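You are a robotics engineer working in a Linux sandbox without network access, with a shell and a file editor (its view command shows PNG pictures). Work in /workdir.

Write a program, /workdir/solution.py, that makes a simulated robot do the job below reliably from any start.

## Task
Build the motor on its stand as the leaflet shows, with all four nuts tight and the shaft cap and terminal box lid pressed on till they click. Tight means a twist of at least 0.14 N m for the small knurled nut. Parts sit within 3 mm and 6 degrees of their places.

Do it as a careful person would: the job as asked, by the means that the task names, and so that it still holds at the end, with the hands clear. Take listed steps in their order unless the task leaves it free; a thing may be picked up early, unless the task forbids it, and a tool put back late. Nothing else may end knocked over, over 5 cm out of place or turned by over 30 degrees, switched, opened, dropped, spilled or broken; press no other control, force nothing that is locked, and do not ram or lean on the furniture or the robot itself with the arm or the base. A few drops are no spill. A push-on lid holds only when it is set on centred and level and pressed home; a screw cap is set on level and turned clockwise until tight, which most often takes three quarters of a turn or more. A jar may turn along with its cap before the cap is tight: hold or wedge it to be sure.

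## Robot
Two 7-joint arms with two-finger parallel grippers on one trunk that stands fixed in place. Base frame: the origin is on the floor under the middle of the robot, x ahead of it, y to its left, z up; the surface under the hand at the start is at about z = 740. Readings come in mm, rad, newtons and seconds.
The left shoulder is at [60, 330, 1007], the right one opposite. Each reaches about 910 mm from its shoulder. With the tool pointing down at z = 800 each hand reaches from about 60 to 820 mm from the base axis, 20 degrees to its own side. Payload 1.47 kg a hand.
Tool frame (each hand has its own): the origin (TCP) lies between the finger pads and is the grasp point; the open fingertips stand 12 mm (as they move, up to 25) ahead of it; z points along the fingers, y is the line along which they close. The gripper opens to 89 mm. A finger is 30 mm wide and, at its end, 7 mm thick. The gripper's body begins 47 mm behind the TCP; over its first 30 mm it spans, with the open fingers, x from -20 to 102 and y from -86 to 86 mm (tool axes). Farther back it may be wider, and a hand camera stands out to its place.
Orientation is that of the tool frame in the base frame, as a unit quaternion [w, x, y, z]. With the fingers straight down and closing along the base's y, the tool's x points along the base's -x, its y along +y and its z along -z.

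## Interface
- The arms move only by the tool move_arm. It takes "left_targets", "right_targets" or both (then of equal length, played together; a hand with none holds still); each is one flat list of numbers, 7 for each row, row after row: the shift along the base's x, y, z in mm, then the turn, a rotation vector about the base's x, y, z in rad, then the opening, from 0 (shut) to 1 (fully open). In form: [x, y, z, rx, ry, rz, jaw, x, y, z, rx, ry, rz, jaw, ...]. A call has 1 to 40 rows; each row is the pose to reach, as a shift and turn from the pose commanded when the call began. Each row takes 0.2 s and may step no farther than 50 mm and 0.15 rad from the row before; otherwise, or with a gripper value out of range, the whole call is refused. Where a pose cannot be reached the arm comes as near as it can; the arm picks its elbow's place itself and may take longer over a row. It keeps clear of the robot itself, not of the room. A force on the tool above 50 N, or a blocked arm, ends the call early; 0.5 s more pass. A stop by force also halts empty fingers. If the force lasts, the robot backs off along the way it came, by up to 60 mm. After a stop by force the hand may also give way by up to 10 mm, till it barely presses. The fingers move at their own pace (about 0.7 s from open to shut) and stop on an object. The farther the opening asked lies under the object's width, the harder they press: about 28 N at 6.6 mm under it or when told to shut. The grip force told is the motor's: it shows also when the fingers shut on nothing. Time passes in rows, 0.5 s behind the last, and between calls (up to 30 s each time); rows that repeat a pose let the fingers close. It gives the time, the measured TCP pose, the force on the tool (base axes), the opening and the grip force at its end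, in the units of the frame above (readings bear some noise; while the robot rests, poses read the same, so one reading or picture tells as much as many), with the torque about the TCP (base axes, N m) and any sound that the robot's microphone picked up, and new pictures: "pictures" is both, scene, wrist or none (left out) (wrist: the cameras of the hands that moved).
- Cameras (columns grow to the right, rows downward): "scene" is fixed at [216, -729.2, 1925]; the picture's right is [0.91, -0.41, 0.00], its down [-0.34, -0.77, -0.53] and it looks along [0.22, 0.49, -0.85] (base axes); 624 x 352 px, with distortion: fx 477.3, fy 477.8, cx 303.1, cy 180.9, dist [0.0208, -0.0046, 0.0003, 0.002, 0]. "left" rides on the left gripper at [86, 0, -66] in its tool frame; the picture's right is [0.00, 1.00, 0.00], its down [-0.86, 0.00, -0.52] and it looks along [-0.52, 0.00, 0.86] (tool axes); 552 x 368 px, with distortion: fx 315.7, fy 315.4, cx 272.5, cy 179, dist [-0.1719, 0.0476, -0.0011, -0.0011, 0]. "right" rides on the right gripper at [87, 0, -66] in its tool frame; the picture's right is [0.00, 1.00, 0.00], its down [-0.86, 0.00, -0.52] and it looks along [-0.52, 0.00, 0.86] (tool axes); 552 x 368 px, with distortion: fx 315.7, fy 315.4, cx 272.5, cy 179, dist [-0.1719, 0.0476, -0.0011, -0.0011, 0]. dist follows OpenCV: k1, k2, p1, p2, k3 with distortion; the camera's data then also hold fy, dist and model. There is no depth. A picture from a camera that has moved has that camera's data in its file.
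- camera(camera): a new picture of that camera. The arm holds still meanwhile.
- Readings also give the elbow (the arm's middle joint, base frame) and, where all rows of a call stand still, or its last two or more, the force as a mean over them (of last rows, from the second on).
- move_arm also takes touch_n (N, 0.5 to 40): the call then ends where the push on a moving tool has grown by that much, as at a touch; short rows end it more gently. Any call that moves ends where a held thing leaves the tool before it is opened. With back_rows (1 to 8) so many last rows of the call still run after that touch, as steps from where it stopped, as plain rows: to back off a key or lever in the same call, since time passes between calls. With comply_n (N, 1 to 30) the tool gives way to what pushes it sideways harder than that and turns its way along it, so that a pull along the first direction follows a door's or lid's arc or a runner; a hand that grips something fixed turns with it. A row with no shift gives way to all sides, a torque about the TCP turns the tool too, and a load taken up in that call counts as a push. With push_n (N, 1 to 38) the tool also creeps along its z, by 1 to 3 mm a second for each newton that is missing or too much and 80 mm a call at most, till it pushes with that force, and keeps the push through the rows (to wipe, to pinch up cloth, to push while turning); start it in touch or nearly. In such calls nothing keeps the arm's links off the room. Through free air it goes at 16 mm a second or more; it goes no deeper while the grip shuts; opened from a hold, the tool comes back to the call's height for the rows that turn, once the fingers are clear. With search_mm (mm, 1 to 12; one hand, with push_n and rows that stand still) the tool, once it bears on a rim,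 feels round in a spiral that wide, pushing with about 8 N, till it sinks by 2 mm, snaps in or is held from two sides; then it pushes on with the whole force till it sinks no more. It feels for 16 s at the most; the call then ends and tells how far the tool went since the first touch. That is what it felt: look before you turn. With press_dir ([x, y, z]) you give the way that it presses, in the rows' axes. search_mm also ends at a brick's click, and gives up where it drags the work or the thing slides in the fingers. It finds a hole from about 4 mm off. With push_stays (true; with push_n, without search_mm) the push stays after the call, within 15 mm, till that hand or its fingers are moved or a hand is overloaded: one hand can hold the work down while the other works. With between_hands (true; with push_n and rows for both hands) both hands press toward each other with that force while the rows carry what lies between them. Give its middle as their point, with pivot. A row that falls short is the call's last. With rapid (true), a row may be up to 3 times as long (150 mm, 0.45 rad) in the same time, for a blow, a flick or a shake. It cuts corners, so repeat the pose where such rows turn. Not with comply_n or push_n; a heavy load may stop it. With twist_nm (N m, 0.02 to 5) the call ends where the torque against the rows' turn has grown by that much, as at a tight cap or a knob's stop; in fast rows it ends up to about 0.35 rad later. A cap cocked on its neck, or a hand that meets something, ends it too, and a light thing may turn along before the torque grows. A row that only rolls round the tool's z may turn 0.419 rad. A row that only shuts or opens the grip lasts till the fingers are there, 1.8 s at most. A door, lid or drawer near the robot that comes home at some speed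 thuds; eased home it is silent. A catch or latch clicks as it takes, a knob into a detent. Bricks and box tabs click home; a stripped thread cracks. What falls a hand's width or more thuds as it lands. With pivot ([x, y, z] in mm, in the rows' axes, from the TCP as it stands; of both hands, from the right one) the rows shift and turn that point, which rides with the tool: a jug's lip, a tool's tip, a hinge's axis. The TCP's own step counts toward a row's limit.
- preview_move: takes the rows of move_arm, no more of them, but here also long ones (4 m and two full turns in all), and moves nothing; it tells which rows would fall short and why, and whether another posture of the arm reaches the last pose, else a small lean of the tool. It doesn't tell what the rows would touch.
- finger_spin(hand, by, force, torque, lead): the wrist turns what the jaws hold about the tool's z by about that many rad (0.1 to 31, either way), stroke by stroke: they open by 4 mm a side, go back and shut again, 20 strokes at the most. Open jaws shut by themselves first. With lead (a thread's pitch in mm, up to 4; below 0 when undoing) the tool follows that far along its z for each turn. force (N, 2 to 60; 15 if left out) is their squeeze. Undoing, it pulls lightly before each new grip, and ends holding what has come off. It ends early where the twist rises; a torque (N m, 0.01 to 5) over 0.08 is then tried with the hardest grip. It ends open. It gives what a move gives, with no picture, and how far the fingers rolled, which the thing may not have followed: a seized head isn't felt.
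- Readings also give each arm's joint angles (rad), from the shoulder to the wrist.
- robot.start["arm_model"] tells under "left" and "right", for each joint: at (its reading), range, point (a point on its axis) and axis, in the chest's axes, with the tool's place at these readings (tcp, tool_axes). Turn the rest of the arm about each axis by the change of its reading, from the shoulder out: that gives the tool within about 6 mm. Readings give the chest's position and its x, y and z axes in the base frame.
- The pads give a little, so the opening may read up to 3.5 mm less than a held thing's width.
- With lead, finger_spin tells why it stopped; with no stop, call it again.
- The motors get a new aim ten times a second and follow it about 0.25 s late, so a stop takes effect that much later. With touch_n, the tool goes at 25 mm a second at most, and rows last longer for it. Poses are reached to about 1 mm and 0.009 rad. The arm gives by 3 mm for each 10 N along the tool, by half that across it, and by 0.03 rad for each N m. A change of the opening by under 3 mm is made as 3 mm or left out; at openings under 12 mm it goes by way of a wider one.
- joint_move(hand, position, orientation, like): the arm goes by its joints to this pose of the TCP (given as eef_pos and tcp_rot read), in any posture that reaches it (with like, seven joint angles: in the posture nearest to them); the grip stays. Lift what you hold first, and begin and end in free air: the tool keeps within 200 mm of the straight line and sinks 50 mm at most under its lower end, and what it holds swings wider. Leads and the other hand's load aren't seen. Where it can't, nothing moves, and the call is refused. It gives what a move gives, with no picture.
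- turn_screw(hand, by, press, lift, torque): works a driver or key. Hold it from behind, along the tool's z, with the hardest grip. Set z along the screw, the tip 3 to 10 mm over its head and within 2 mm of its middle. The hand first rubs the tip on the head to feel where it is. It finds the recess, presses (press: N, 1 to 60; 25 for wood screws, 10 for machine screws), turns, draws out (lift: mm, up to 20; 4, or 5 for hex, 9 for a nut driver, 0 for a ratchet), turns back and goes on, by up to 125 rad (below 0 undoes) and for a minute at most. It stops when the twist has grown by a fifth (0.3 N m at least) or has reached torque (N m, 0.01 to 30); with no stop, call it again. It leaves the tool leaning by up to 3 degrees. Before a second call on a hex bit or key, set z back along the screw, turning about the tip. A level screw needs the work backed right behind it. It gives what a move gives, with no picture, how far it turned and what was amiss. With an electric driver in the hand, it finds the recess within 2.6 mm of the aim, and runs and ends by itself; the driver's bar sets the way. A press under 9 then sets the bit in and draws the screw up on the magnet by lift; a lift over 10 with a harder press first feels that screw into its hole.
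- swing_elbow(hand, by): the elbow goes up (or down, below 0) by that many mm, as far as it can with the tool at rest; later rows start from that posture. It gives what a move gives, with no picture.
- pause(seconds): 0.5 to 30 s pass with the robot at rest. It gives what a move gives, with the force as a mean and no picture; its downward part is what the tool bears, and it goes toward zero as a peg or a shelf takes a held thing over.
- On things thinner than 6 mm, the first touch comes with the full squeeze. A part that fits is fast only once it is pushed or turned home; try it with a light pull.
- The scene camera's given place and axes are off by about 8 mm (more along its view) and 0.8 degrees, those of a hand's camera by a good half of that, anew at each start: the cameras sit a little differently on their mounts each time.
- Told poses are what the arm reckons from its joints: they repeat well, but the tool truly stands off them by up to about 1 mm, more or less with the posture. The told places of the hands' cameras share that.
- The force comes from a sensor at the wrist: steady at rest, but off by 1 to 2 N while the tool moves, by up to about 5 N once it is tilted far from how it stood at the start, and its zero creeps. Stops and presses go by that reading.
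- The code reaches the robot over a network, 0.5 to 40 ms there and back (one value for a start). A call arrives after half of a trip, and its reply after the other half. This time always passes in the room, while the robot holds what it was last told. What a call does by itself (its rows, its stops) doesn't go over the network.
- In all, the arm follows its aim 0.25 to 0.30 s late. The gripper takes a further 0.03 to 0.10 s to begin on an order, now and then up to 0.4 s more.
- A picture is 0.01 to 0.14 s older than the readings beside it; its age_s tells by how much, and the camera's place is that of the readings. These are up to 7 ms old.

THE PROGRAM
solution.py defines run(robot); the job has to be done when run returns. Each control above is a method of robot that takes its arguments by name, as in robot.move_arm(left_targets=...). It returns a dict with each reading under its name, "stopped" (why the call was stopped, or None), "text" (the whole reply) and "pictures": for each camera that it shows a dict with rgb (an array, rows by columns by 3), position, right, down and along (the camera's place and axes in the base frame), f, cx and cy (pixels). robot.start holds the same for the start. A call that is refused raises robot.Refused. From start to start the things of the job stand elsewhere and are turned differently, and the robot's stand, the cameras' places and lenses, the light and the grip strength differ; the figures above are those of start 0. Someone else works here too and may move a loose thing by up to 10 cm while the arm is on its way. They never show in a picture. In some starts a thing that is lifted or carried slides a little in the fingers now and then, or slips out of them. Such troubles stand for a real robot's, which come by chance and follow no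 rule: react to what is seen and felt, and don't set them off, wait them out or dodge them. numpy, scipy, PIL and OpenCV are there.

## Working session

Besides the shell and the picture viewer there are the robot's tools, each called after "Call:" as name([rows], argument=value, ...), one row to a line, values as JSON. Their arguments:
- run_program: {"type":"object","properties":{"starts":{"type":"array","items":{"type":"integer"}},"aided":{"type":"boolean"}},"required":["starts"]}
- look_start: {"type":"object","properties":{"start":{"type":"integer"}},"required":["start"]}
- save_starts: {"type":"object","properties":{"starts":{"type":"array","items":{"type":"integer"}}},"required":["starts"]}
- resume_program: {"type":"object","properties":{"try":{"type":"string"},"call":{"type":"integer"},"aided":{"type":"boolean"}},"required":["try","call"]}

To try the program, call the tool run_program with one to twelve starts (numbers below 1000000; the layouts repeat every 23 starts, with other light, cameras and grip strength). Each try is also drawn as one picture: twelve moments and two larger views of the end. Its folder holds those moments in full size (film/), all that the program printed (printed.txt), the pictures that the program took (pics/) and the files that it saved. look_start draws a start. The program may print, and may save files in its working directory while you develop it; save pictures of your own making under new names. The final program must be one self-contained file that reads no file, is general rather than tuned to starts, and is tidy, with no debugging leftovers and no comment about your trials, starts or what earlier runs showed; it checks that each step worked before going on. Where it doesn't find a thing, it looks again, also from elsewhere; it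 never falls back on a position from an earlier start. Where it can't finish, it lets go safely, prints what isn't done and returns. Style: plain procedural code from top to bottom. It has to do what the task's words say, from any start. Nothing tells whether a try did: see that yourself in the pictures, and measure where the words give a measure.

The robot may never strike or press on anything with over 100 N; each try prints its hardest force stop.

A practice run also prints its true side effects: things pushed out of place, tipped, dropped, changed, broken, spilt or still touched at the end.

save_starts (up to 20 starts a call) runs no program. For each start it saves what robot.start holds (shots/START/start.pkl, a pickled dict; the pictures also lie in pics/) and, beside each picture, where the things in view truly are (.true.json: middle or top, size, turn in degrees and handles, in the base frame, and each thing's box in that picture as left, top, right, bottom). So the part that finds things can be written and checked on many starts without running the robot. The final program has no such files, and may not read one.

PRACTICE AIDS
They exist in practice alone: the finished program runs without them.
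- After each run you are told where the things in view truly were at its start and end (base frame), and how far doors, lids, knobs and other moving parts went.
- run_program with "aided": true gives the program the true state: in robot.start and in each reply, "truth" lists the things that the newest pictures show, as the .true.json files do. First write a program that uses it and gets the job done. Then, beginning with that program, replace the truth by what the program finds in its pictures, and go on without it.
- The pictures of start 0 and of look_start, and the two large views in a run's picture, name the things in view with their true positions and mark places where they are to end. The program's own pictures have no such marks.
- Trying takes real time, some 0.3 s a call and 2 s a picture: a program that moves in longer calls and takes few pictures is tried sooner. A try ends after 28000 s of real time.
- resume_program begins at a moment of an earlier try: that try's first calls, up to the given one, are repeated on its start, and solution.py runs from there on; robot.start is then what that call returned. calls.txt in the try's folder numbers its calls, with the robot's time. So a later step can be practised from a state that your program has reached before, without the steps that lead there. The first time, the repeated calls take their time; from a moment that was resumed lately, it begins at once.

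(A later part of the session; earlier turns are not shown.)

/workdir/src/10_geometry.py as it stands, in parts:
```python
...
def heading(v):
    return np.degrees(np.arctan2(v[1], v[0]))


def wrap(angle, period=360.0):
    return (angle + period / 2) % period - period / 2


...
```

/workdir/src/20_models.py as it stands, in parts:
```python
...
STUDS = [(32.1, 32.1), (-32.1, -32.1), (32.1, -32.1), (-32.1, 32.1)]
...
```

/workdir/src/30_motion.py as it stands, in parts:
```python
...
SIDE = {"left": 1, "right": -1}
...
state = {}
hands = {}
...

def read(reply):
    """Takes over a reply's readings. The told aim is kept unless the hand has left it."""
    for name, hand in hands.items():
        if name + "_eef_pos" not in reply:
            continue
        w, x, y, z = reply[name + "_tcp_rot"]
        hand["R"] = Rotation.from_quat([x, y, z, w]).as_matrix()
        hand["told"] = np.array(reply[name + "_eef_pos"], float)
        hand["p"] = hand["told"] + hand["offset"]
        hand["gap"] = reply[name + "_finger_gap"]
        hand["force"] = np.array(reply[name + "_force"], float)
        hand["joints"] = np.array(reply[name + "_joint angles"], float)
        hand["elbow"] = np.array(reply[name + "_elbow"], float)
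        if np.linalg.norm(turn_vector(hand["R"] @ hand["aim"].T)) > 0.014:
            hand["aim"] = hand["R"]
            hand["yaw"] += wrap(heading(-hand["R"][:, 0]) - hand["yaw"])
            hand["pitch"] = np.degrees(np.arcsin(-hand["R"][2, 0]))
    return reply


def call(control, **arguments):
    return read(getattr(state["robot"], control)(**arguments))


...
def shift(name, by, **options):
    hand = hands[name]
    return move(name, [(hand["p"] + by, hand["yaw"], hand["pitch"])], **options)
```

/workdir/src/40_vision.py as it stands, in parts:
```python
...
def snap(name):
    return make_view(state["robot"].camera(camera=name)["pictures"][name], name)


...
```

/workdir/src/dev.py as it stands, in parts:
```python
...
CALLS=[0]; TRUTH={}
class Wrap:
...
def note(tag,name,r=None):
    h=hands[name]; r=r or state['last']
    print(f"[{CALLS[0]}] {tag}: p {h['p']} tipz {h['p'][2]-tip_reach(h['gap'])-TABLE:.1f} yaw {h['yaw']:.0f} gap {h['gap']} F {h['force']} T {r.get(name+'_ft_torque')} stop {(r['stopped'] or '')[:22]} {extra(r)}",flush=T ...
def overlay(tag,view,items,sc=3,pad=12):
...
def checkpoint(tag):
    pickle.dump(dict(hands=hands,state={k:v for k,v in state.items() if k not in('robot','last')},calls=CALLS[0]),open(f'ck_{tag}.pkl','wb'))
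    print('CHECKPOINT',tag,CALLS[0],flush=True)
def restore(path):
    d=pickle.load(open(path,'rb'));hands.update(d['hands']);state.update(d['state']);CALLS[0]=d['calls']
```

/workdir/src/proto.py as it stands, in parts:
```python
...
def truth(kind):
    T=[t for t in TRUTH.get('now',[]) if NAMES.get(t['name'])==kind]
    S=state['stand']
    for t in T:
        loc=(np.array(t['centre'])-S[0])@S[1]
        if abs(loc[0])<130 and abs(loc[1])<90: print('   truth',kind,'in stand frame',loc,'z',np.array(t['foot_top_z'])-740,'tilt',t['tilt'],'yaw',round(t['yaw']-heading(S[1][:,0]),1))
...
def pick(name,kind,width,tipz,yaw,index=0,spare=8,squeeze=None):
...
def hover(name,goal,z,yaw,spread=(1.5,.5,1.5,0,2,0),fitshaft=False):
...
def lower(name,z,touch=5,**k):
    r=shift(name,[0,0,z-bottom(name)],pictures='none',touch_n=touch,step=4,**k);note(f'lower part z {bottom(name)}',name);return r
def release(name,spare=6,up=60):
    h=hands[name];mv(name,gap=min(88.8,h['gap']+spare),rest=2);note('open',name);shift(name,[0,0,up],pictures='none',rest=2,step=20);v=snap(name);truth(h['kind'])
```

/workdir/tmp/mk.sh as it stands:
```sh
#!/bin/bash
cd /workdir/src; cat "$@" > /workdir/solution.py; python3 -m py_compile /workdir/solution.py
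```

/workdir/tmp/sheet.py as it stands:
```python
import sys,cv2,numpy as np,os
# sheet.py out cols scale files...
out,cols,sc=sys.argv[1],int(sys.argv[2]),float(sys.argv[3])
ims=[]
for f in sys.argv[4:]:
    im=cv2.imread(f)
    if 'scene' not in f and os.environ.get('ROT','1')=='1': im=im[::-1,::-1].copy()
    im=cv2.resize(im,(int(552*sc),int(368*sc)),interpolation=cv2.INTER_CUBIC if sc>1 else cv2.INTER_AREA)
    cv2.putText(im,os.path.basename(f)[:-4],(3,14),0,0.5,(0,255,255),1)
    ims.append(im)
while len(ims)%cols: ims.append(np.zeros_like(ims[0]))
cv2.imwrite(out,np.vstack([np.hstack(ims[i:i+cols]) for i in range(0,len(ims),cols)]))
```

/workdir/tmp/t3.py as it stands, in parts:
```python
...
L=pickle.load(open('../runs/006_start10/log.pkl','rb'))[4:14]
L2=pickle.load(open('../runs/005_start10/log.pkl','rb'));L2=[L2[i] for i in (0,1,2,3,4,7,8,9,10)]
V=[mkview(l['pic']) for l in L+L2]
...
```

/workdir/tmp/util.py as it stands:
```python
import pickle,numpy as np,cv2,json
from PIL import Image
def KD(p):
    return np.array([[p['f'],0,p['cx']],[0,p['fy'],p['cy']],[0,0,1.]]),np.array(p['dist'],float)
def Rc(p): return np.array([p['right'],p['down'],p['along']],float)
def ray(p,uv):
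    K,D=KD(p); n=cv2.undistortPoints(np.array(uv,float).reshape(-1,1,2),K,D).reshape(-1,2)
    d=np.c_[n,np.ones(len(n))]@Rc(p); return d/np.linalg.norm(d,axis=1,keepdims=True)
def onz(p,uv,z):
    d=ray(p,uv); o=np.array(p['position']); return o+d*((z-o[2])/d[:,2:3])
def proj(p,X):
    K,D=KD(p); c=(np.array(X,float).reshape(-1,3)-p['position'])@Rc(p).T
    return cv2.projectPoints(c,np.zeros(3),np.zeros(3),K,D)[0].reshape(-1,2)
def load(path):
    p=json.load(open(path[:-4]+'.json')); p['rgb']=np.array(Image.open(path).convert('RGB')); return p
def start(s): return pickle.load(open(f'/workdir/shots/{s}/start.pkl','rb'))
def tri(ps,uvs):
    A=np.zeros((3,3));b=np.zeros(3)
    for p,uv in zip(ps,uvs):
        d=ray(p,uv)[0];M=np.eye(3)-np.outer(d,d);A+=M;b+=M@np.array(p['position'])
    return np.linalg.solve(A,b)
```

View /workdir/runs/009_start10/film.png

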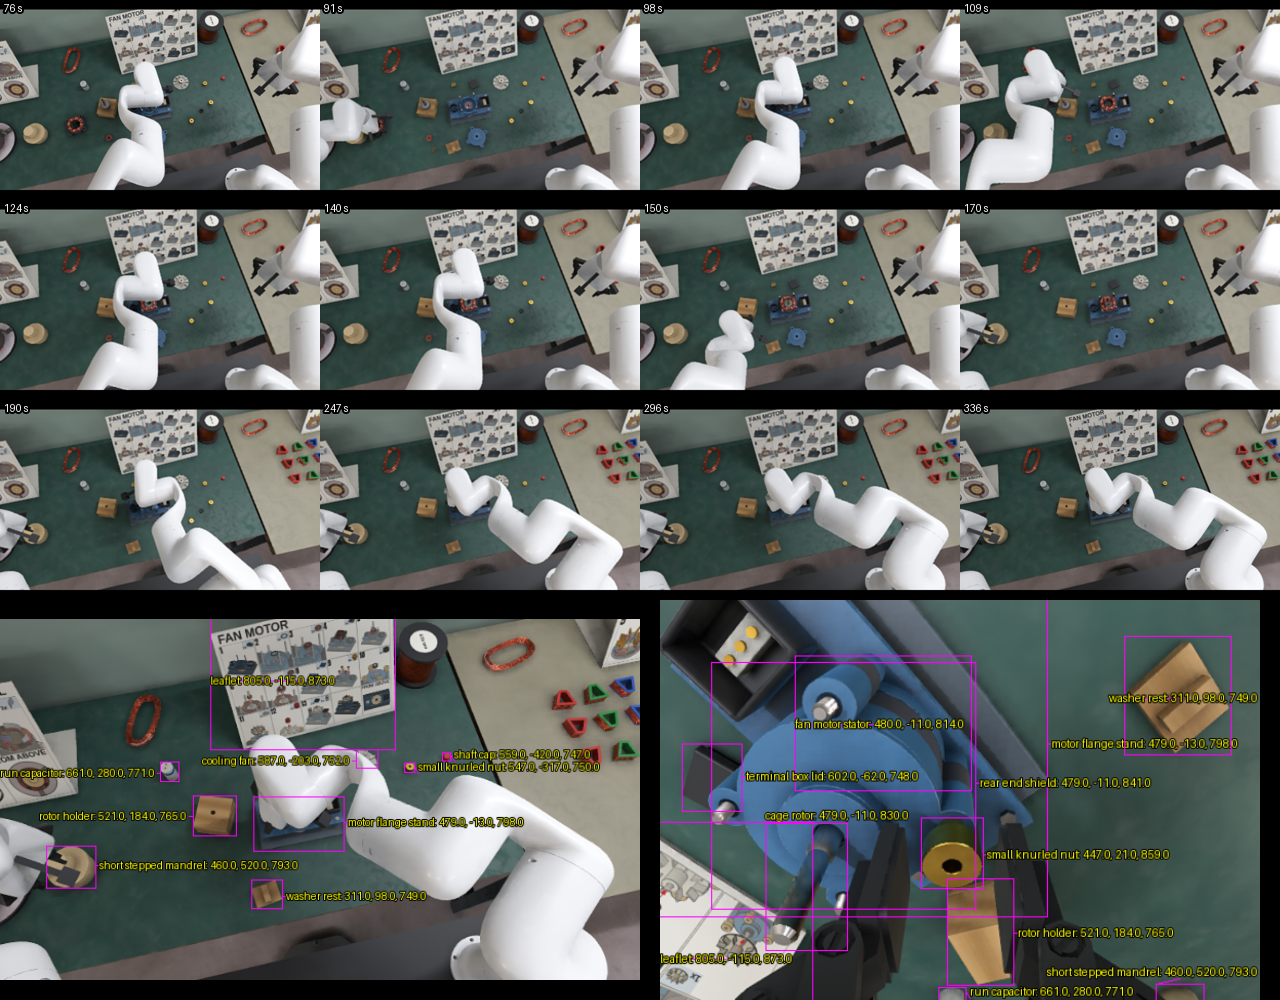

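```bash
cd /workdir; ls runs/004_start10/pics | grep png | tr '\n' ' '; echo; ls runs/005_start10/pics | grep png | tr '\n' ' '; echo; ls runs/006_start10/pics | grep png | tr '\n' ' '; python3 tmp/sheet.py tmp/a.png 4 0.6 runs/004_start10/pics/*_left.png runs/004_start10/pics/*_right.png
```

```text
000_left.png 000_right.png 000_scene.png 002_right.png 003_right.png 005_right.png 006_right.png 007_right.png 008_right.png 010_right.png 011_scene.png 
000_left.png 000_right.png 000_scene.png 002_right.png 003_right.png 005_right.png 006_right.png 007_right.png 009_right.png 010_right.png 011_right.png 012_right.png 014_right.png 015_right.png 019_right.png 020_right.png 024_right.png 025_right.png 029_right.png 030_right.png 034_right.png 035_right.png 039_right.png 041_right.png 045_right.png 046_right.png 052_left.png 054_left.png 058_left.png 059_left.png 063_left.png 064_left.png 068_left.png 069_left.png 073_left.png 074_left.png 078_left.png 079_left.png 
000_left.png 000_right.png 000_scene.png 017_left.png 020_left.png 022_left.png 024_left.png 027_left.png 029_left.png 031_left.png 034_left.png 036_left.png 038_left.png 041_left.png 043_left.png 045_left.png 048_left.png 056_left.png 059_left.png 061_left.png 066_left.png 068_left.png 070_left.png 075_left.png 077_left.png 080_left.png 085_left.png 087_left.png 089_left.png 094_left.png 096_left.png 099_left.png 
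```

View /workdir/tmp/a.png

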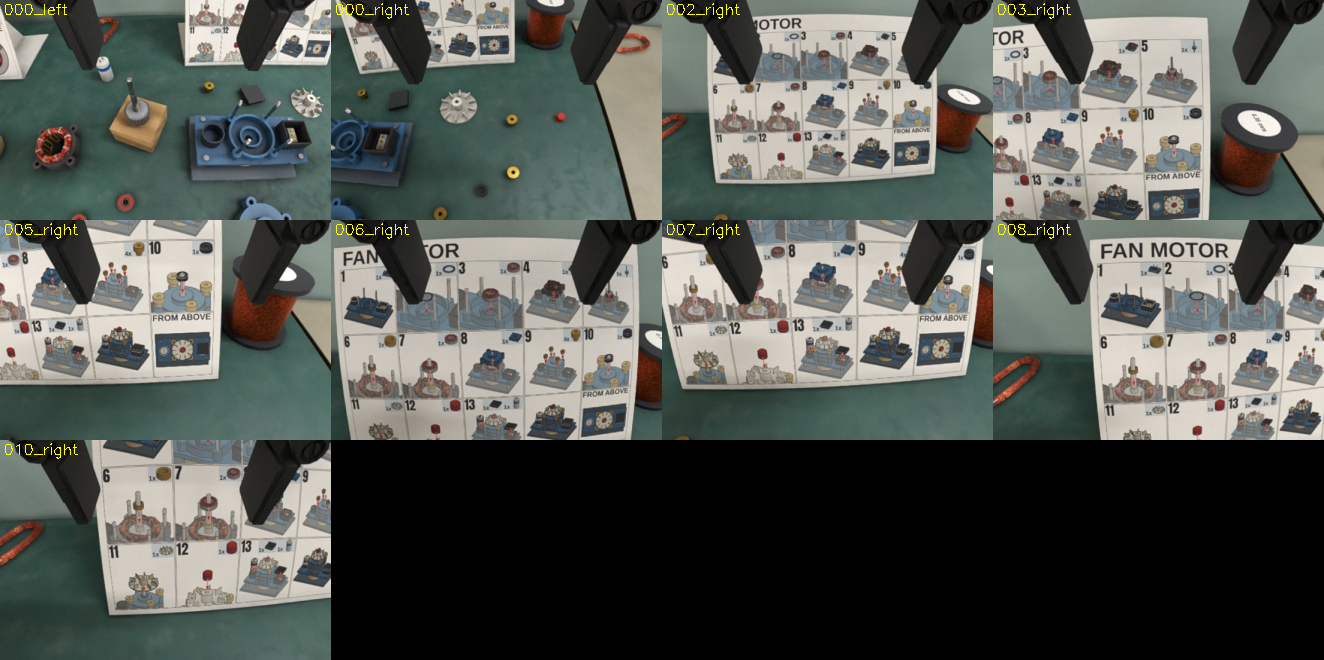

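```bash
cd /workdir; python3 - <<'E'
import cv2,numpy as np
a=cv2.imread('runs/004_start10/pics/005_right.png')[::-1,::-1]
b=cv2.imread('runs/004_start10/pics/010_right.png')[::-1,::-1]
A=cv2.resize(a[20:290,30:390],None,fx=3,fy=3,interpolation=cv2.INTER_CUBIC)
B=cv2.resize(b[150:310,170:530],None,fx=3,fy=3,interpolation=cv2.INTER_CUBIC)
cv2.imwrite('tmp/a.png',np.vstack([A,B]))
E
python3 tmp/sheet.py tmp/b.png 4 0.7 runs/005_start10/pics/0{14,15,19,20,24,25,29,30,34,35,39,41,45,46}_right.png runs/005_start10/pics/0{78,79}_left.png
```

```text
(no output)
```

View /workdir/tmp/a.png

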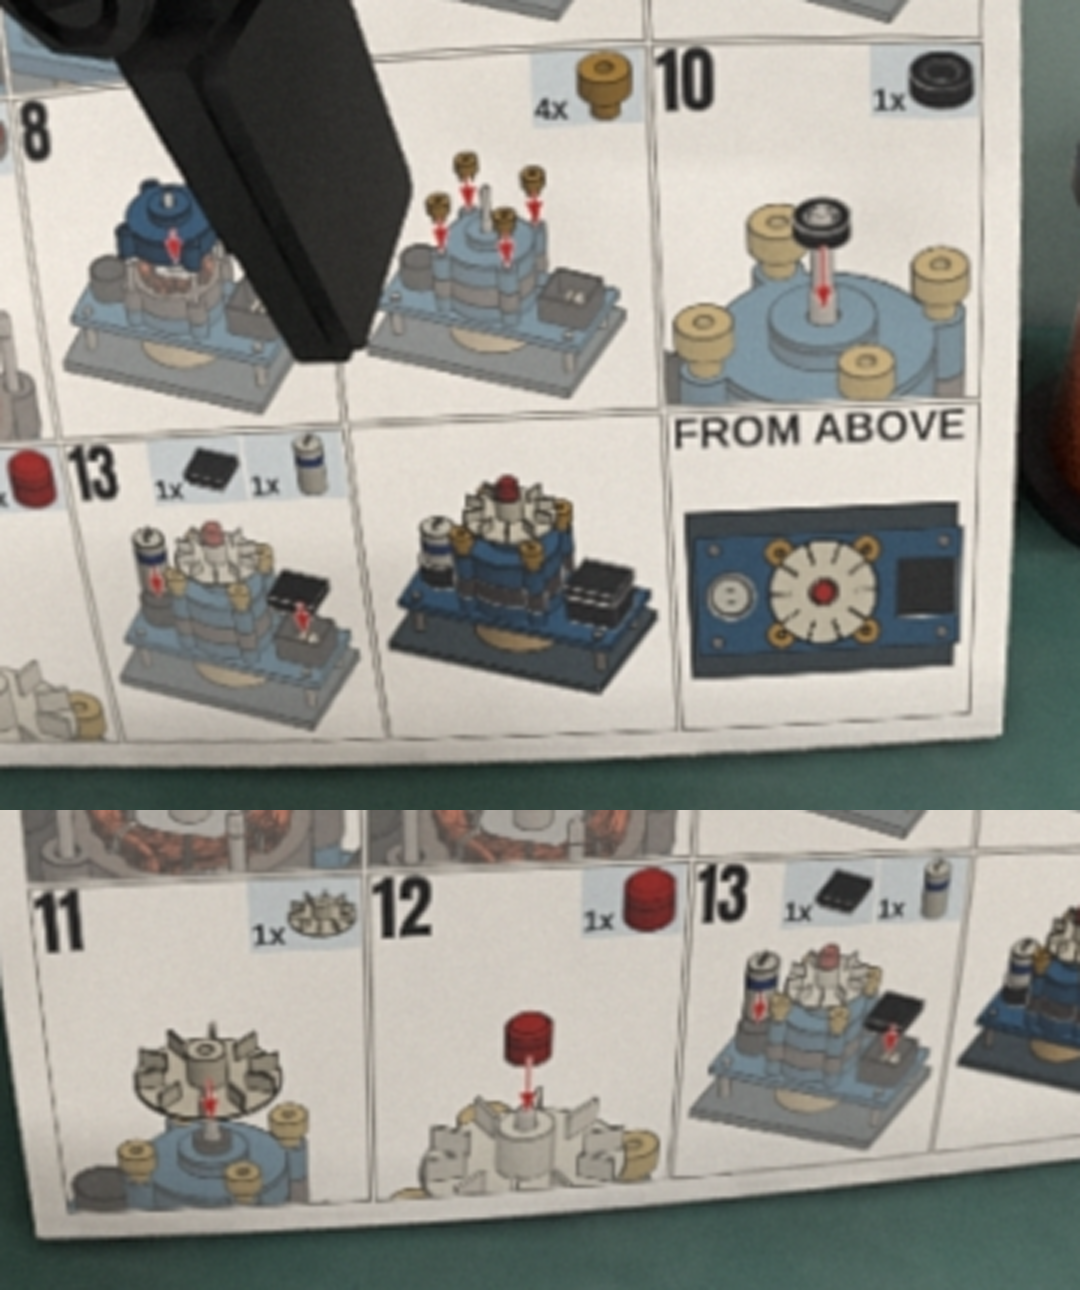

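View /workdir/tmp/b.png

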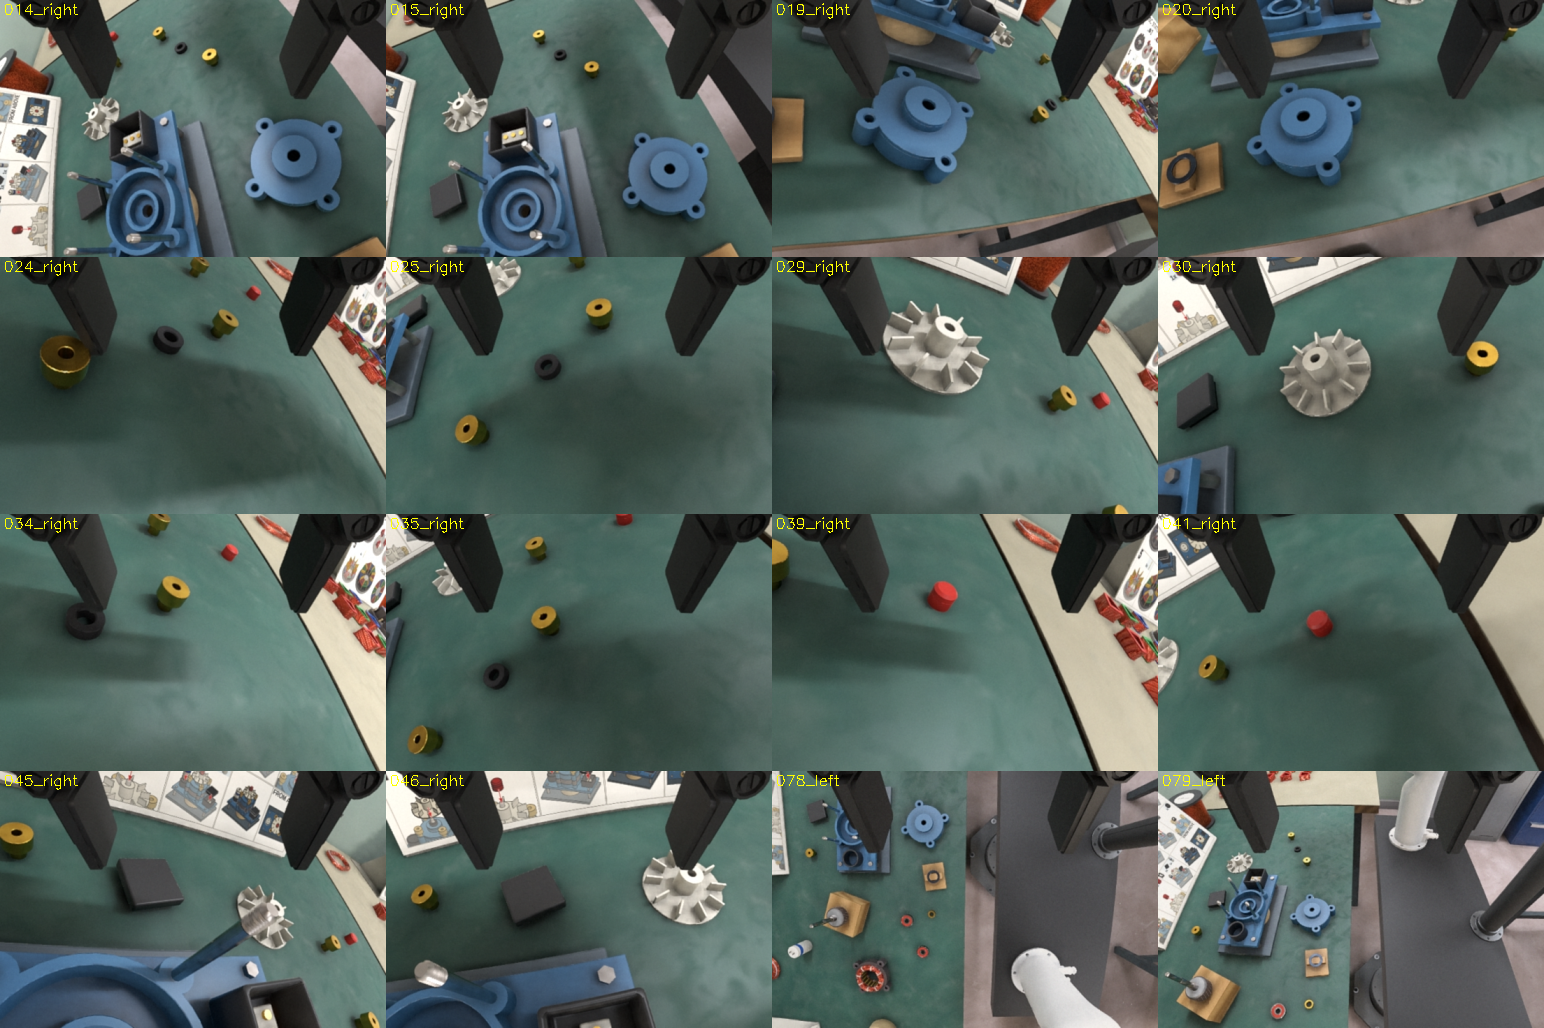

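```bash
cd /workdir/src; python3 - <<'E'
s=open('30_motion.py').read()
s=s.replace('''            hand["yaw"] += wrap(heading(-hand["R"][:, 0]) - hand["yaw"])
''','''            rough = bearing(name, hand["p"]) + SIDE[name] * (180 + np.degrees(hand["joints"][6]))
            hand["yaw"] = rough + wrap(heading(-hand["R"][:, 0]) - rough)
''')
s=s.replace('''def read(reply):''','''def bearing(name, place):
    return heading(place[:2] - (60, 330 * SIDE[name]))


def read(reply):''')
open('30_motion.py','w').write(s)
E
cat > p2.py <<'E'
def run(robot):
    state['robot']=Wrap(robot);restore('/workdir/runs/009_start10/ck_nut_on.pkl');CALLS[0]=123;read(robot.start)
    L='left';Rr='right'
    for k in range(4):
        r=call('finger_spin',hand=Rr,by=12,lead=1.0,torque=0.2);note('spin',Rr);print(r['stopped']);snap(Rr);truth('nut')
        if r['fingers rolled']<11.5: break
    checkpoint('nut1')
    r=call('finger_spin',hand=Rr,by=3,lead=1.0,torque=0.3);note('spin',Rr);print(r['stopped']);snap(Rr);truth('nut')
    r=call('finger_spin',hand=Rr,by=3,torque=0.3);note('spin',Rr);print(r['stopped']);snap(Rr);truth('nut')
E
../tmp/mk.sh [0-4]*.py dev.py proto.py p2.py
```

```text
(no output)
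```

Call:
resume_program(try="009_start10", call=123, aided=true)

```text
start 10: the program ran to its end; ended at 418 s after 6 calls; force stops 0; side effects: none; picture: runs/010_start10/film.png
truly, at the start (base frame, mm): motor flange stand middle [479.0, -13.0, 798.0], turned -91.0 degrees; preload washer middle [311.0, 98.0, 759.0], turned -81.0 degrees; ball bearing middle [341.0, 280.0, 744.0], turned -140.0 degrees; fan motor stator middle [468.0, 342.0, 762.0], turned -82.0 degrees; cage rotor middle [521.0, 184.0, 822.0], turned -110.0 degrees; brass spacer middle [318.0, 186.0, 744.0], turned -53.0 degrees; ball bearing middle [378.0, 203.0, 744.0], turned -46.0 degrees; rear end shield middle [331.0, -19.0, 757.0], turned -28.0 degrees; shaft seal middle [414.0, -262.0, 744.0], turned 68.0 degrees; cooling fan middle [587.0, -203.0, 752.0], turned -108.0 degrees; run capacitor middle [661.0, 280.0, 771.0], turned -110.0 degrees; small knurled nut middle [619.0, 39.0, 750.0], turned 8.0 degrees; small knurled nut middle [442.0, -316.0, 750.0], turned -29.0 degrees; small knurled nut middle [547.0, -317.0, 750.0], turned 54.0 degrees; small knurled nut middle [372.0, -198.0, 750.0], turned -138.0 degrees; shaft cap middle [559.0, -420.0, 747.0], turned -39.0 degrees
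truly, at the end (base frame, mm): motor flange stand middle [479.0, -13.0, 798.0], turned -91.0 degrees; ball bearing middle [479.0, -11.0, 794.0], turned -108.0 degrees; fan motor stator middle [480.0, -11.0, 814.0], turned -91.0 degrees; cage rotor middle [479.0, -11.0, 830.0], turned -77.0 degrees; brass spacer middle [479.0, -11.0, 841.0], turned -24.0 degrees; ball bearing middle [479.0, -11.0, 850.0], turned -16.0 degrees; rear end shield middle [479.0, -11.0, 841.0], turned -90.0 degrees; cooling fan middle [587.0, -203.0, 752.0], turned -108.0 degrees; run capacitor middle [661.0, 280.0, 771.0], turned -110.0 degrees; small knurled nut middle [619.0, 39.0, 750.0], turned 8.0 degrees; small knurled nut middle [447.0, 21.0, 858.0], turned -77.0 degrees; small knurled nut middle [547.0, -317.0, 750.0], turned 54.0 degrees; small knurled nut middle [372.0, -198.0, 750.0], turned -138.0 degrees; shaft cap middle [559.0, -420.0, 747.0], turned -39.0 degrees; terminal box lid middle [602.0, -62.0, 748.0], turned -75.0 degrees; washer rest middle [311.0, 98.0, 749.0], turned -81.0 degrees
[124] spin: p [446.44  22.04 887.18] tipz 122.6 yaw -190 gap 30.8 F [ 0.1 -0.3 -0.1] T [0.04, 0.03, 0.0] stop the twist at the wrist fingers rolled: 1.868 | strokes: 3 | stopped: the twist at the wrist rose to the torque asked for
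the twist at the wrist rose to the torque asked for
   truth nut in stand frame [-31.59 -32.6  118.01] z [108. 129.] tilt 0 yaw 21.1
CHECKPOINT nut1 125
[126] spin: p [449.82  21.09 887.29] tipz 122.7 yaw -187 gap 31.6 F [ 0.4 -0.4  0.1] T [0.05, 0.07, -0.01] stop the twist at the wrist fingers rolled: 2.758 | strokes: 5 | stopped: the twist at the wrist rose to the torque asked for
the twist at the wrist rose to the torque asked for
   truth nut in stand frame [-31.59 -32.6  118.01] z [108. 129.] tilt 0 yaw 16.1
[128] spin: p [448.56  21.1  887.44] tipz 122.9 yaw -249 gap 31.6 F [ 0.3 -0.2  0. ] T [0.03, 0.06, 0.0] stop  fingers rolled: 3.002 | strokes: 5
None
   truth nut in stand frame [-31.59 -32.6  118.01] z [108. 129.] tilt 0 yaw 14.1
```

```bash
cd /workdir; ls runs runs/010_start10; cat runs/010_start10/printed.txt | cut -c1-300; tail -8 runs/010_start10/calls.txt; cat src/p2.py; grep -n "rough" src/30_motion.py
```

```text
runs:
002_start1
004_start10
005_start10
006_start10
007_start10
008_start10
009_start10
010_start10

runs/010_start10:
calls.txt
ck_nut1.pkl
film
film.png
pics
printed.txt
solution.py
[124] spin: p [446.44  22.04 887.18] tipz 122.6 yaw -190 gap 30.8 F [ 0.1 -0.3 -0.1] T [0.04, 0.03, 0.0] stop the twist at the wrist fingers rolled: 1.868 | strokes: 3 | stopped: the twist at the wrist rose to the torque asked for
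the twist at the wrist rose to the torque asked for
   truth nut in stand frame [-31.59 -32.6  118.01] z [108. 129.] tilt 0 yaw 21.1
CHECKPOINT nut1 125
[126] spin: p [449.82  21.09 887.29] tipz 122.7 yaw -187 gap 31.6 F [ 0.4 -0.4  0.1] T [0.05, 0.07, -0.01] stop the twist at the wrist fingers rolled: 2.758 | strokes: 5 | stopped: the twist at the wrist rose to the torque asked for
the twist at the wrist rose to the torque asked for
   truth nut in stand frame [-31.59 -32.6  118.01] z [108. 129.] tilt 0 yaw 16.1
[128] spin: p [448.56  21.1  887.44] tipz 122.9 yaw -249 gap 31.6 F [ 0.3 -0.2  0. ] T [0.03, 0.06, 0.0] stop  fingers rolled: 3.002 | strokes: 5
None
   truth nut in stand frame [-31.59 -32.6  118.01] z [108. 129.] tilt 0 yaw 14.1
122 292.8 s camera
123 333.3 s finger_spin
124 355.9 s finger_spin
125 355.9 s camera
126 391.4 s finger_spin
127 391.4 s camera
128 418.4 s finger_spin
129 418.4 s camera
def run(robot):
    state['robot']=Wrap(robot);restore('/workdir/runs/009_start10/ck_nut_on.pkl');CALLS[0]=123;read(robot.start)
    L='left';Rr='right'
    for k in range(4):
        r=call('finger_spin',hand=Rr,by=12,lead=1.0,torque=0.2);note('spin',Rr);print(r['stopped']);snap(Rr);truth('nut')
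        if r['fingers rolled']<11.5: break
    checkpoint('nut1')
    r=call('finger_spin',hand=Rr,by=3,lead=1.0,torque=0.3);note('spin',Rr);print(r['stopped']);snap(Rr);truth('nut')
    r=call('finger_spin',hand=Rr,by=3,torque=0.3);note('spin',Rr);print(r['stopped']);snap(Rr);truth('nut')
40:            rough = bearing(name, hand["p"]) + SIDE[name] * (180 + np.degrees(hand["joints"][6]))
41:            hand["yaw"] = rough + wrap(heading(-hand["R"][:, 0]) - rough)
51:    """Moves through the poses (place, yaw, pitch) of way; rest rows stand still at the end."""
```

```bash
cd /workdir; cat > tmp/zoom.py <<'E'
import sys,pickle,numpy as np,cv2
sys.path.insert(0,'/workdir/tmp')
from util import *
L=pickle.load(open('runs/005_start10/log.pkl','rb'))
print(len(L),L[0].keys())
tiles=[]
for name,c,R in (('fan',(587,-203,752),50),('lid',(602,-62,748),40),('cap',(559,-420,747),18),('seal',(414,-262,744),18)):
    best=[]
    for i,e in enumerate(L):
        p=e['pic'];u=proj(p,c)[0];d=np.dot(np.array(c)-p['position'],p['along'])
        r=R*315/max(d,1)
        if d>0 and r<u[0]<552-r and r<u[1]<368-r: best.append((d,i,u,r))
    best.sort(key=lambda b:b[0])
    for d,i,u,r in best[:3]:
        im=L[i]['pic']['rgb'][int(u[1]-r):int(u[1]+r),int(u[0]-r):int(u[0]+r),::-1][::-1,::-1]
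        im=(255*(im/255.)**0.75).astype(np.uint8)
        im=cv2.resize(im,(380,380),interpolation=cv2.INTER_CUBIC);cv2.putText(im,f'{name} {i} {d:.0f}',(3,14),0,.5,(0,255,255));tiles.append(im)
cv2.imwrite('tmp/a.png',np.hstack([np.vstack(tiles[i:i+3]) for i in range(0,12,3)]))
E
python3 tmp/zoom.py
```

```text
35 dict_keys(['tag', 'h', 'pic', 'p', 'q', 'j', 'truth'])
```

View /workdir/tmp/a.png

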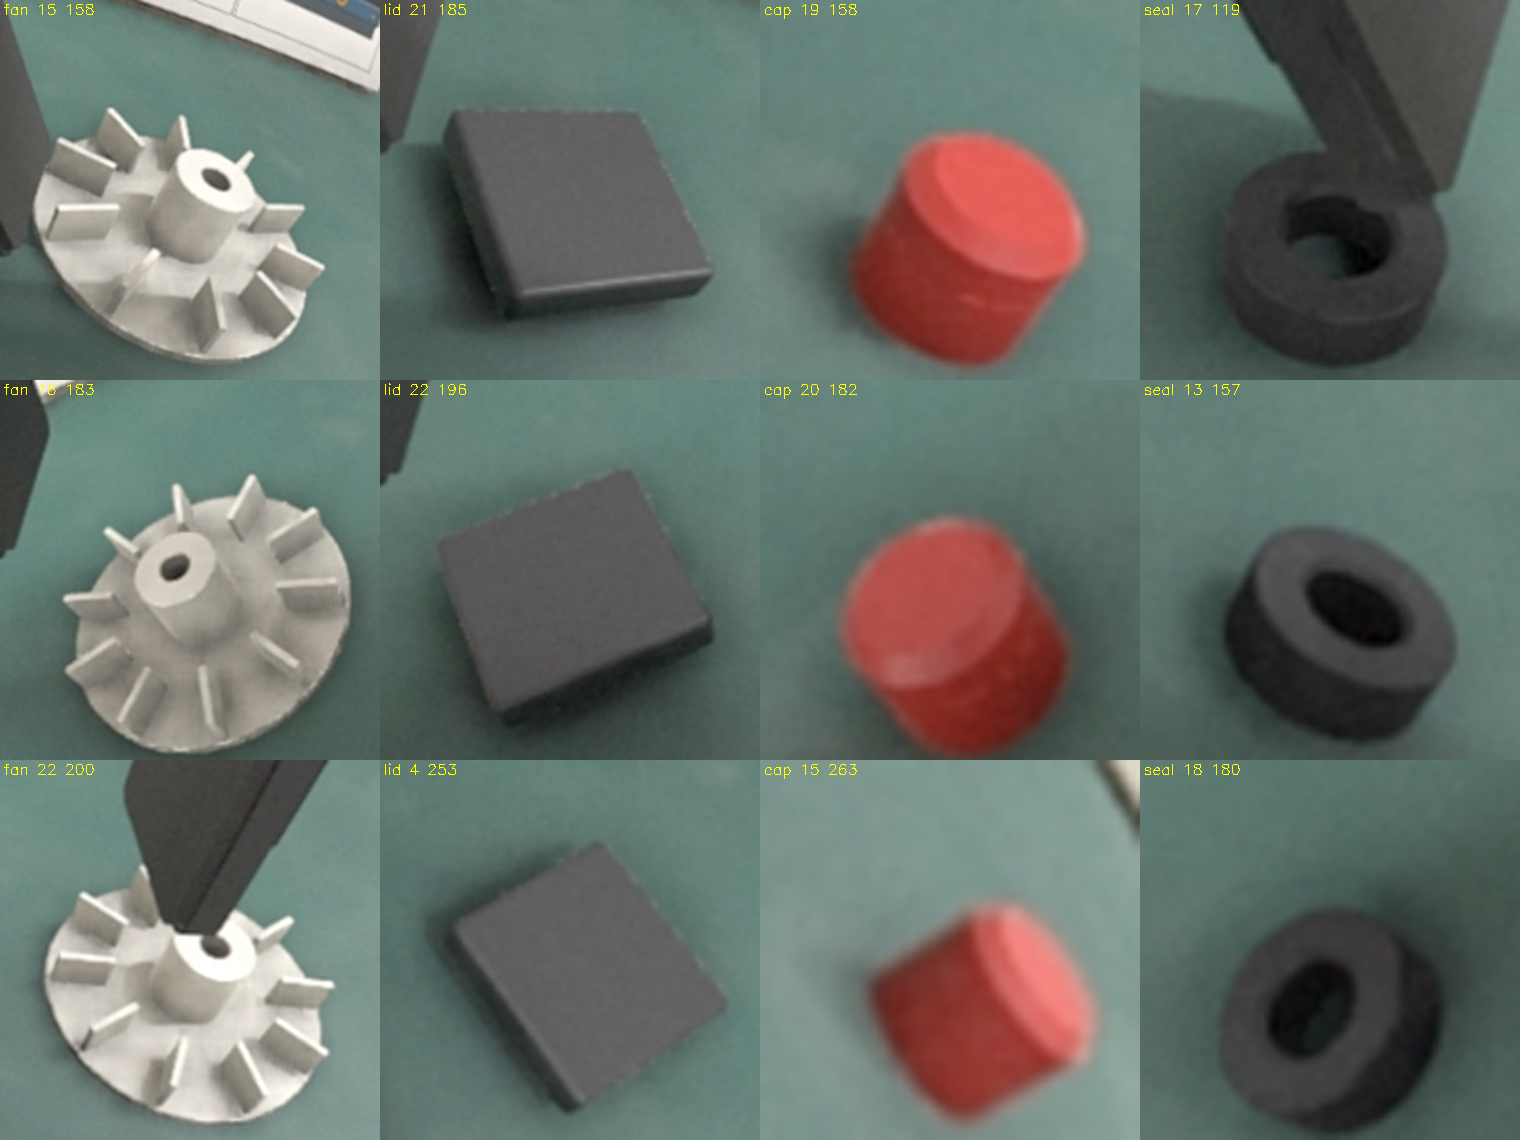

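```bash
cd /workdir/src; sed -i "s/gap {h\['gap'\]} F/gap {h['gap']} grip {r.get(name+'_gripper_force')} F/" dev.py; cat > p2.py <<'E'
def screw(n):
    for k in range(4):
        r=call('finger_spin',hand=n,by=31,lead=1.0,torque=0.22);note('spin',n)
        if r['stopped']: break
    shift(n,[0,0,70],pictures='none',rest=2,step=20);snap(n);truth('nut');print(hands[n]['joints'])
def run(robot):
    state['robot']=Wrap(robot);restore('/workdir/runs/010_start10/ck_nut1.pkl');CALLS[0]=129;read(robot.start)
    L='left';Rr='right'
    shift(Rr,[0,0,70],pictures='none',rest=2,step=20)
    for idx,stud,yaw in((2,0,-46),(3,2,-136),(0,3,-136)):
        pick(Rr,'nut',20.6,13,-30,idx);hover(Rr,STUDS[stud],130,yaw);lower(Rr,100,touch=4);screw(Rr)
    checkpoint('nuts')
    pick(Rr,'seal',20.7,1.5,-30,squeeze=1.5);hover(Rr,(0,0),178,-91,fitshaft=True);lower(Rr,117,touch=5)
    checkpoint('seal_down')
    release(Rr,up=70);checkpoint('seal')
    pick(Rr,'fan',21.8,16,-30);hover(Rr,(0,0),178,-91);lower(Rr,120,touch=5)
    checkpoint('fan_down')
    release(Rr,up=50);checkpoint('fan')
    pick(Rr,'cap',18,3,-30,squeeze=1.5);hover(Rr,(0,0),178,-91);lower(Rr,145,touch=5)
    checkpoint('cap_down')
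E
../tmp/mk.sh [0-4]*.py dev.py proto.py p2.py
```

```text
(no output)
```

Call:
resume_program(try="010_start10", call=129, aided=true)

```text
start 10: the program ran to its end; ended at 843 s after 75 calls; force stops 0; side effects: fm cap is still touched; picture: runs/011_start10/film.png
truly, at the start (base frame, mm): motor flange stand middle [479.0, -13.0, 798.0], turned -91.0 degrees; preload washer middle [311.0, 98.0, 759.0], turned -81.0 degrees; ball bearing middle [341.0, 280.0, 744.0], turned -140.0 degrees; fan motor stator middle [468.0, 342.0, 762.0], turned -82.0 degrees; cage rotor middle [521.0, 184.0, 822.0], turned -110.0 degrees; brass spacer middle [318.0, 186.0, 744.0], turned -53.0 degrees; ball bearing middle [378.0, 203.0, 744.0], turned -46.0 degrees; rear end shield middle [331.0, -19.0, 757.0], turned -28.0 degrees; shaft seal middle [414.0, -262.0, 744.0], turned 68.0 degrees; cooling fan middle [587.0, -203.0, 752.0], turned -108.0 degrees; run capacitor middle [661.0, 280.0, 771.0], turned -110.0 degrees; small knurled nut middle [619.0, 39.0, 750.0], turned 8.0 degrees; small knurled nut middle [442.0, -316.0, 750.0], turned -29.0 degrees; small knurled nut middle [547.0, -317.0, 750.0], turned 54.0 degrees; small knurled nut middle [372.0, -198.0, 750.0], turned -138.0 degrees; shaft cap middle [559.0, -420.0, 747.0], turned -39.0 degrees
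truly, at the end (base frame, mm): motor flange stand middle [477.0, -14.0, 798.0], turned -90.0 degrees; fan motor stator middle [478.0, -12.0, 814.0], turned -90.0 degrees; rear end shield middle [477.0, -12.0, 841.0], turned -90.0 degrees; cooling fan middle [477.0, -11.0, 882.0], turned -169.0 degrees; run capacitor middle [661.0, 280.0, 771.0], turned -110.0 degrees; small knurled nut middle [496.0, 14.0, 858.0], turned 136.0 degrees; small knurled nut middle [445.0, 20.0, 858.0], turned -76.0 degrees; small knurled nut middle [509.0, -44.0, 858.0], turned 16.0 degrees; small knurled nut middle [445.0, -44.0, 858.0], turned 88.0 degrees; shaft cap middle [476.0, -11.0, 903.0], turned -102.0 degrees; terminal box lid middle [602.0, -62.0, 748.0], turned -75.0 degrees; rotor holder middle [521.0, 184.0, 765.0], turned -110.0 degrees; washer rest middle [311.0, 98.0, 749.0], turned -81.0 degrees; short stepped mandrel middle [460.0, 520.0, 793.0], turned -90.0 degrees; leaflet middle [805.0, -115.0, 873.0], turned -86.0 degrees
18.01] z [108. 129.] tilt 0 yaw 106.3
[ 0.43  0.34  0.28  1.62 -0.1   1.19 -0.21]
CHECKPOINT nuts 171
seal at [ 414.58 -261.94  740.  ] was [ 414. -262.  740.] q 0.78
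[175] down: p [ 414.49 -262.49  766.32] tipz 1.6 yaw -30 gap 28.4 grip 0.0 F [ 1.1 -0.2  0.5] T [0.03, 0.15, -0.02] stop  
[176] grip: p [ 414.19 -261.99  766.82] tipz 1.8 yaw -30 gap 18.8 grip 3.8 F [ 0.  -0.4  2.7] T [0.01, 0.14, -0.01] stop  
seal held [-0.86  0.25 26.95] was [-0.36  0.25 26.82] lean 0.43 q 0.56 stand [475.92 -11.99 739.99] -90.83 0.53
shaft [-1.15  1.29 17.  ] 0.4740827984985758
  residual [ 0.76  0.37 -0.52]
[180] lower part z 123.9: p [477.95 -10.93 890.82] tipz 125.8 yaw -91 gap 20.9 grip 3.6 F [ 0.7 -0.6  0.4] T [-0.01, 0.11, -0.01] stop stopped in row 15 (rig 
CHECKPOINT seal_down 180
[181] open: p [477.95  -9.93 890.72] tipz 125.9 yaw -91 gap 26.5 grip 0.0 F [ 0.7 -0.1  0.4] T [0.02, 0.12, -0.01] stop  
   truth seal in stand frame [ -1.02   2.06 128.01] z [122. 134.] tilt 9 yaw 98.8
CHECKPOINT seal 183
fan at [ 587.99 -203.58  740.  ] was [ 587. -203.  740.] q 0.51
[187] down: p [ 587.37 -203.74  781.18] tipz 16.5 yaw -30 gap 29.5 grip 0.0 F [ 0.9 -0.5  0.1] T [0.08, 0.14, 0.0] stop  
[188] grip: p [ 587.37 -203.74  781.18] tipz 16.2 yaw -30 gap 21.6 grip 27.0 F [ 0.8 -0.2  0.3] T [0.08, 0.14, 0.0] stop  
fan held [ 0.01  0.01 39.79] was [-0.56  0.39 41.18] lean 0.52 q 0.73 stand [475.85 -11.95 739.99] -90.82 0.47
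  residual [ 0.45 -0.28  0.35]
[192] lower part z 131.0: p [477.39 -11.74 910.83] tipz 145.9 yaw -91 gap 21.6 grip 27.7 F [ 1.  -0.4  0.7] T [0.08, 0.09, -0.01] stop stopped in row 15 (rig 
CHECKPOINT fan_down 192
[193] open: p [476.29 -11.44 910.83] tipz 146.0 yaw -91 gap 27.6 grip 0.0 F [ 0.7 -0.4 -0.1] T [0.07, 0.11, -0.01] stop  
   truth fan in stand frame [  0.02   2.15 142.01] z [129. 154.] tilt 0 yaw -78.2
CHECKPOINT fan 195
cap at [ 559.98 -420.67  740.  ] was [ 559. -420.  740.] q 0.77
[199] down: p [ 559.79 -420.44  767.25] tipz 2.4 yaw -30 gap 26.0 grip 0.0 F [ 1.  -0.2  0.2] T [0.04, 0.15, 0.0] stop  
[200] grip: p [ 559.89 -420.44  767.35] tipz 2.4 yaw -30 gap 17.6 grip 28.4 F [ 0.8 -0.3  0. ] T [0.05, 0.13, -0.01] stop  
cap held [-0.35 -0.24 27.66] was [-0.22 -0.26 27.35] lean 0.66 q 0.78 stand [475.77 -11.68 739.99] -91.13 0.46
  residual [ 0.12 -0.17 -0.01]
[204] lower part z 155.5: p [476.43 -11.31 923.14] tipz 158.1 yaw -91 gap 17.6 grip 27.6 F [ 1.  -0.8  1.1] T [0.09, 0.12, -0.02] stop stopped in row 9 (righ 
CHECKPOINT cap_down 204
```

```bash
cd /workdir; head -45 runs/011_start10/printed.txt | cut -c1-260; ls runs/011_start10/dbg runs/011_start10/pics | grep -v json | tr '\n' ' '
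```

```text
nut at [ 548.02 -317.43  740.  ] was [ 547. -317.  740.] q 0.86
[135] down: p [ 548.26 -318.49  777.76] tipz 13.0 yaw -30 gap 28.8 grip 0.1 F [ 0.4 -0.2  0.1] T [0.03, 0.08, 0.01] stop  
[136] grip: p [ 548.56 -317.79  778.06] tipz 13.1 yaw -30 gap 20.9 grip 28.4 F [0.4 0.  0. ] T [0.02, 0.07, 0.01] stop  
nut held [ 0.95 -0.01 37.44] was [ 0.73  0.1  38.06] lean 0.7 q 0.63 stand [477.54 -11.29 739.99] -90.06 0.58
  residual [-0.53  0.49 -0.31]
[140] lower part z 114.6: p [510.24 -44.12 892.02] tipz 127.0 yaw -46 gap 20.9 grip 28.0 F [ 0.6 -0.3  0.7] T [-0.01, 0.04, 0.0] stop stopped in row 6 (righ 
[141] spin: p [508.24 -42.02 888.82] tipz 124.2 yaw -327 gap 31.6 grip 0.1 F [0.2 0.1 0. ] T [-0.01, 0.04, 0.0] stop  fingers rolled: 20.769 | strokes: 7
[142] spin: p [508.44 -42.12 885.62] tipz 121.0 yaw -200 gap 31.2 grip 0.1 F [ 0.4  0.2 -0.1] T [-0.03, 0.06, 0.0] stop the twist at the wrist fingers rolled: 17.401 | strokes: 8 | stopped: the twist at the wrist rose to the torque asked for
   truth nut in stand frame [-31.26 -32.57 118.01] z [108. 129.] tilt 0 yaw 14.1
   truth nut in stand frame [ 32.67  32.49 118.01] z [108. 129.] tilt 0 yaw 106.1
[ 0.46  0.24  0.11  1.82 -0.02  1.09  0.93]
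nut at [ 372.57 -198.12  740.  ] was [ 372. -198.  740.] q 0.83
[149] down: p [ 372.57 -198.14  777.84] tipz 13.1 yaw -30 gap 28.4 grip 0.1 F [0.8 0.1 0. ] T [-0.01, 0.12, 0.01] stop  
[150] grip: p [ 372.57 -198.14  777.94] tipz 13.0 yaw -30 gap 20.0 grip 27.8 F [0.5 0.3 0. ] T [-0.05, 0.1, 0.01] stop  
nut held [ 0.04 -0.22 37.53] was [ 0.06 -0.07 37.94] lean 0.83 q 0.66 stand [477.02 -11.37 739.99] -90.21 0.5
  residual [-0.27 -0.11 -0.78]
[154] lower part z 114.5: p [444.96 -43.74 892.04] tipz 127.0 yaw -136 gap 20.0 grip 27.6 F [1.1 0.  0.4] T [0.01, 0.14, 0.0] stop stopped in row 6 (righ 
[155] spin: p [447.16 -42.04 888.94] tipz 124.3 yaw -297 gap 31.2 grip 0.0 F [0.5 0.1 0.2] T [-0.01, 0.07, -0.01] stop  fingers rolled: 18.5 | strokes: 7
[156] spin: p [446.46 -42.84 885.54] tipz 120.9 yaw -297 gap 31.2 grip 0.1 F [ 0.6 -0.1  0.2] T [0.03, 0.1, 0.0] stop  fingers rolled: 18.85 | strokes: 7
[157] spin: p [446.56 -42.54 885.74] tipz 121.1 yaw -128 gap 31.2 grip 0.0 F [ 0.7 -0.2  0. ] T [0.03, 0.11, 0.0] stop the twist at the wrist fingers rolled: 0.995 | strokes: 2 | stopped: the twist at the wrist rose to the torque asked for
   truth nut in stand frame [-31.25 -32.14 118.01] z [108. 129.] tilt 0 yaw 14.2
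   truth nut in stand frame [ 32.51  32.09 118.01] z [108. 129.] tilt 0 yaw 106.2
   truth nut in stand frame [ 32.75 -31.9  118.01] z [108. 129.] tilt 0 yaw 178.2
[ 0.31  0.05  0.33  2.04 -0.02  1.04 -0.25]
nut at [619.45  38.75 740.  ] was [619.  39. 740.] q 0.79
[163] down: p [619.56  39.29 778.25] tipz 13.5 yaw -30 gap 28.8 grip 0.0 F [0.7 0.1 0.3] T [0.0, 0.12, 0.01] stop  
[164] grip: p [619.66  39.29 778.25] tipz 13.3 yaw -30 gap 20.0 grip 28.3 F [0.8 0.2 0.2] T [-0.03, 0.11, 0.01] stop  
nut held [-0.76 -0.52 37.5 ] was [-0.32 -0.83 38.25] lean 1.33 q 0.63 stand [476.11 -11.25 739.99] -90.3 0.72
  residual [ 0.5   1.11 -0.27]
[168] lower part z 114.4: p [509.38  20.84 891.93] tipz 126.9 yaw -136 gap 20.0 grip 28.1 F [ 0.3 -0.8 -3.4] T [0.01, 0.15, -0.01] stop stopped in row 5 (righ 
[169] spin: p [508.88  22.94 894.33] tipz 130.1 yaw -126 gap 0.0 grip 22.6 F [1.  0.  0.1] T [0.01, 0.16, 0.0] stop the grip shut on nothi fingers rolled: 2.967 | strokes: 2 | stopped: the grip shut on nothing
   truth nut in stand frame [-24.35  18.76 118.01] z [104. 132.] tilt 90 yaw 225.3
   truth nut in stand frame [-31.09 -31.27 118.01] z [108. 129.] tilt 0 yaw 14.3
   truth nut in stand frame [ 32.58  33.06 118.01] z [108. 129.] tilt 0 yaw 106.3
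[ 0.43  0.34  0.28  1.62 -0.1   1.19 -0.21]
CHECKPOINT nuts 171
seal at [ 414.58 -261.94  740.  ] was [ 414. -262.  740.] q 0.78
[175] down: p [ 414.49 -262.49  766.32] tipz 1.6 yaw -30 gap 28.4 grip 0.0 F [ 1.1 -0.2  0.5] T [0.03, 0.15, -0.02] stop  
[176] grip: p [ 414.19 -261.99  766.82] tipz 1.8 yaw -30 gap 18.8 grip 3.8 F [ 0.  -0.4  2.7] T [0.01, 0.14, -0.01] stop  
seal held [-0.86  0.25 26.95] was [-0.36  0.25 26.82] lean 0.43 q 0.56 stand [475.92 -11.99 739.99] -90.83 0.53
shaft [-1.15  1.29 17.  ] 0.4740827984985758
  residual [ 0.76  0.37 -0.52]
[180] lower part z 123.9: p [477.95 -10.93 890.82] tipz 125.8 yaw -91 gap 20.9 grip 3.6 F [ 0.7 -0.6  0.4] T [-0.01, 0.11, -0.01] stop stopped in row 15 (rig 
CHECKPOINT seal_down 180
[181] open: p [477.95  -9.93 890.72] tipz 125.9 yaw -91 gap 26.5 grip 0.0 F [ 0.7 -0.1  0.4] T [0.02, 0.12, -0.01] stop  
runs/011_start10/dbg: 0133_nut_lie.jpg 0138_nut_hover.jpg 0147_nut_lie.jpg 0152_nut_hover.jpg 0161_nut_lie.jpg 0166_nut_hover.jpg 0173_seal_lie.jpg 0178_seal_hover.jpg 0178_seal_shaft.jpg 0185_fan_lie.jpg 0190_fan_hover.jpg 0197_cap_lie.jpg 0202_cap_hover.jpg  runs/011_start10/pics: 166_right.png 170_right.png 175_right.png 183_right.png 186_right.png 191_right.png 200_right.png 202_right.png 208_right.png 213_right.png 215_right.png 220_right.png 226_right.png 228_right.png 233_right.png 238_right.png 240_right.png 245_right.png 
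```

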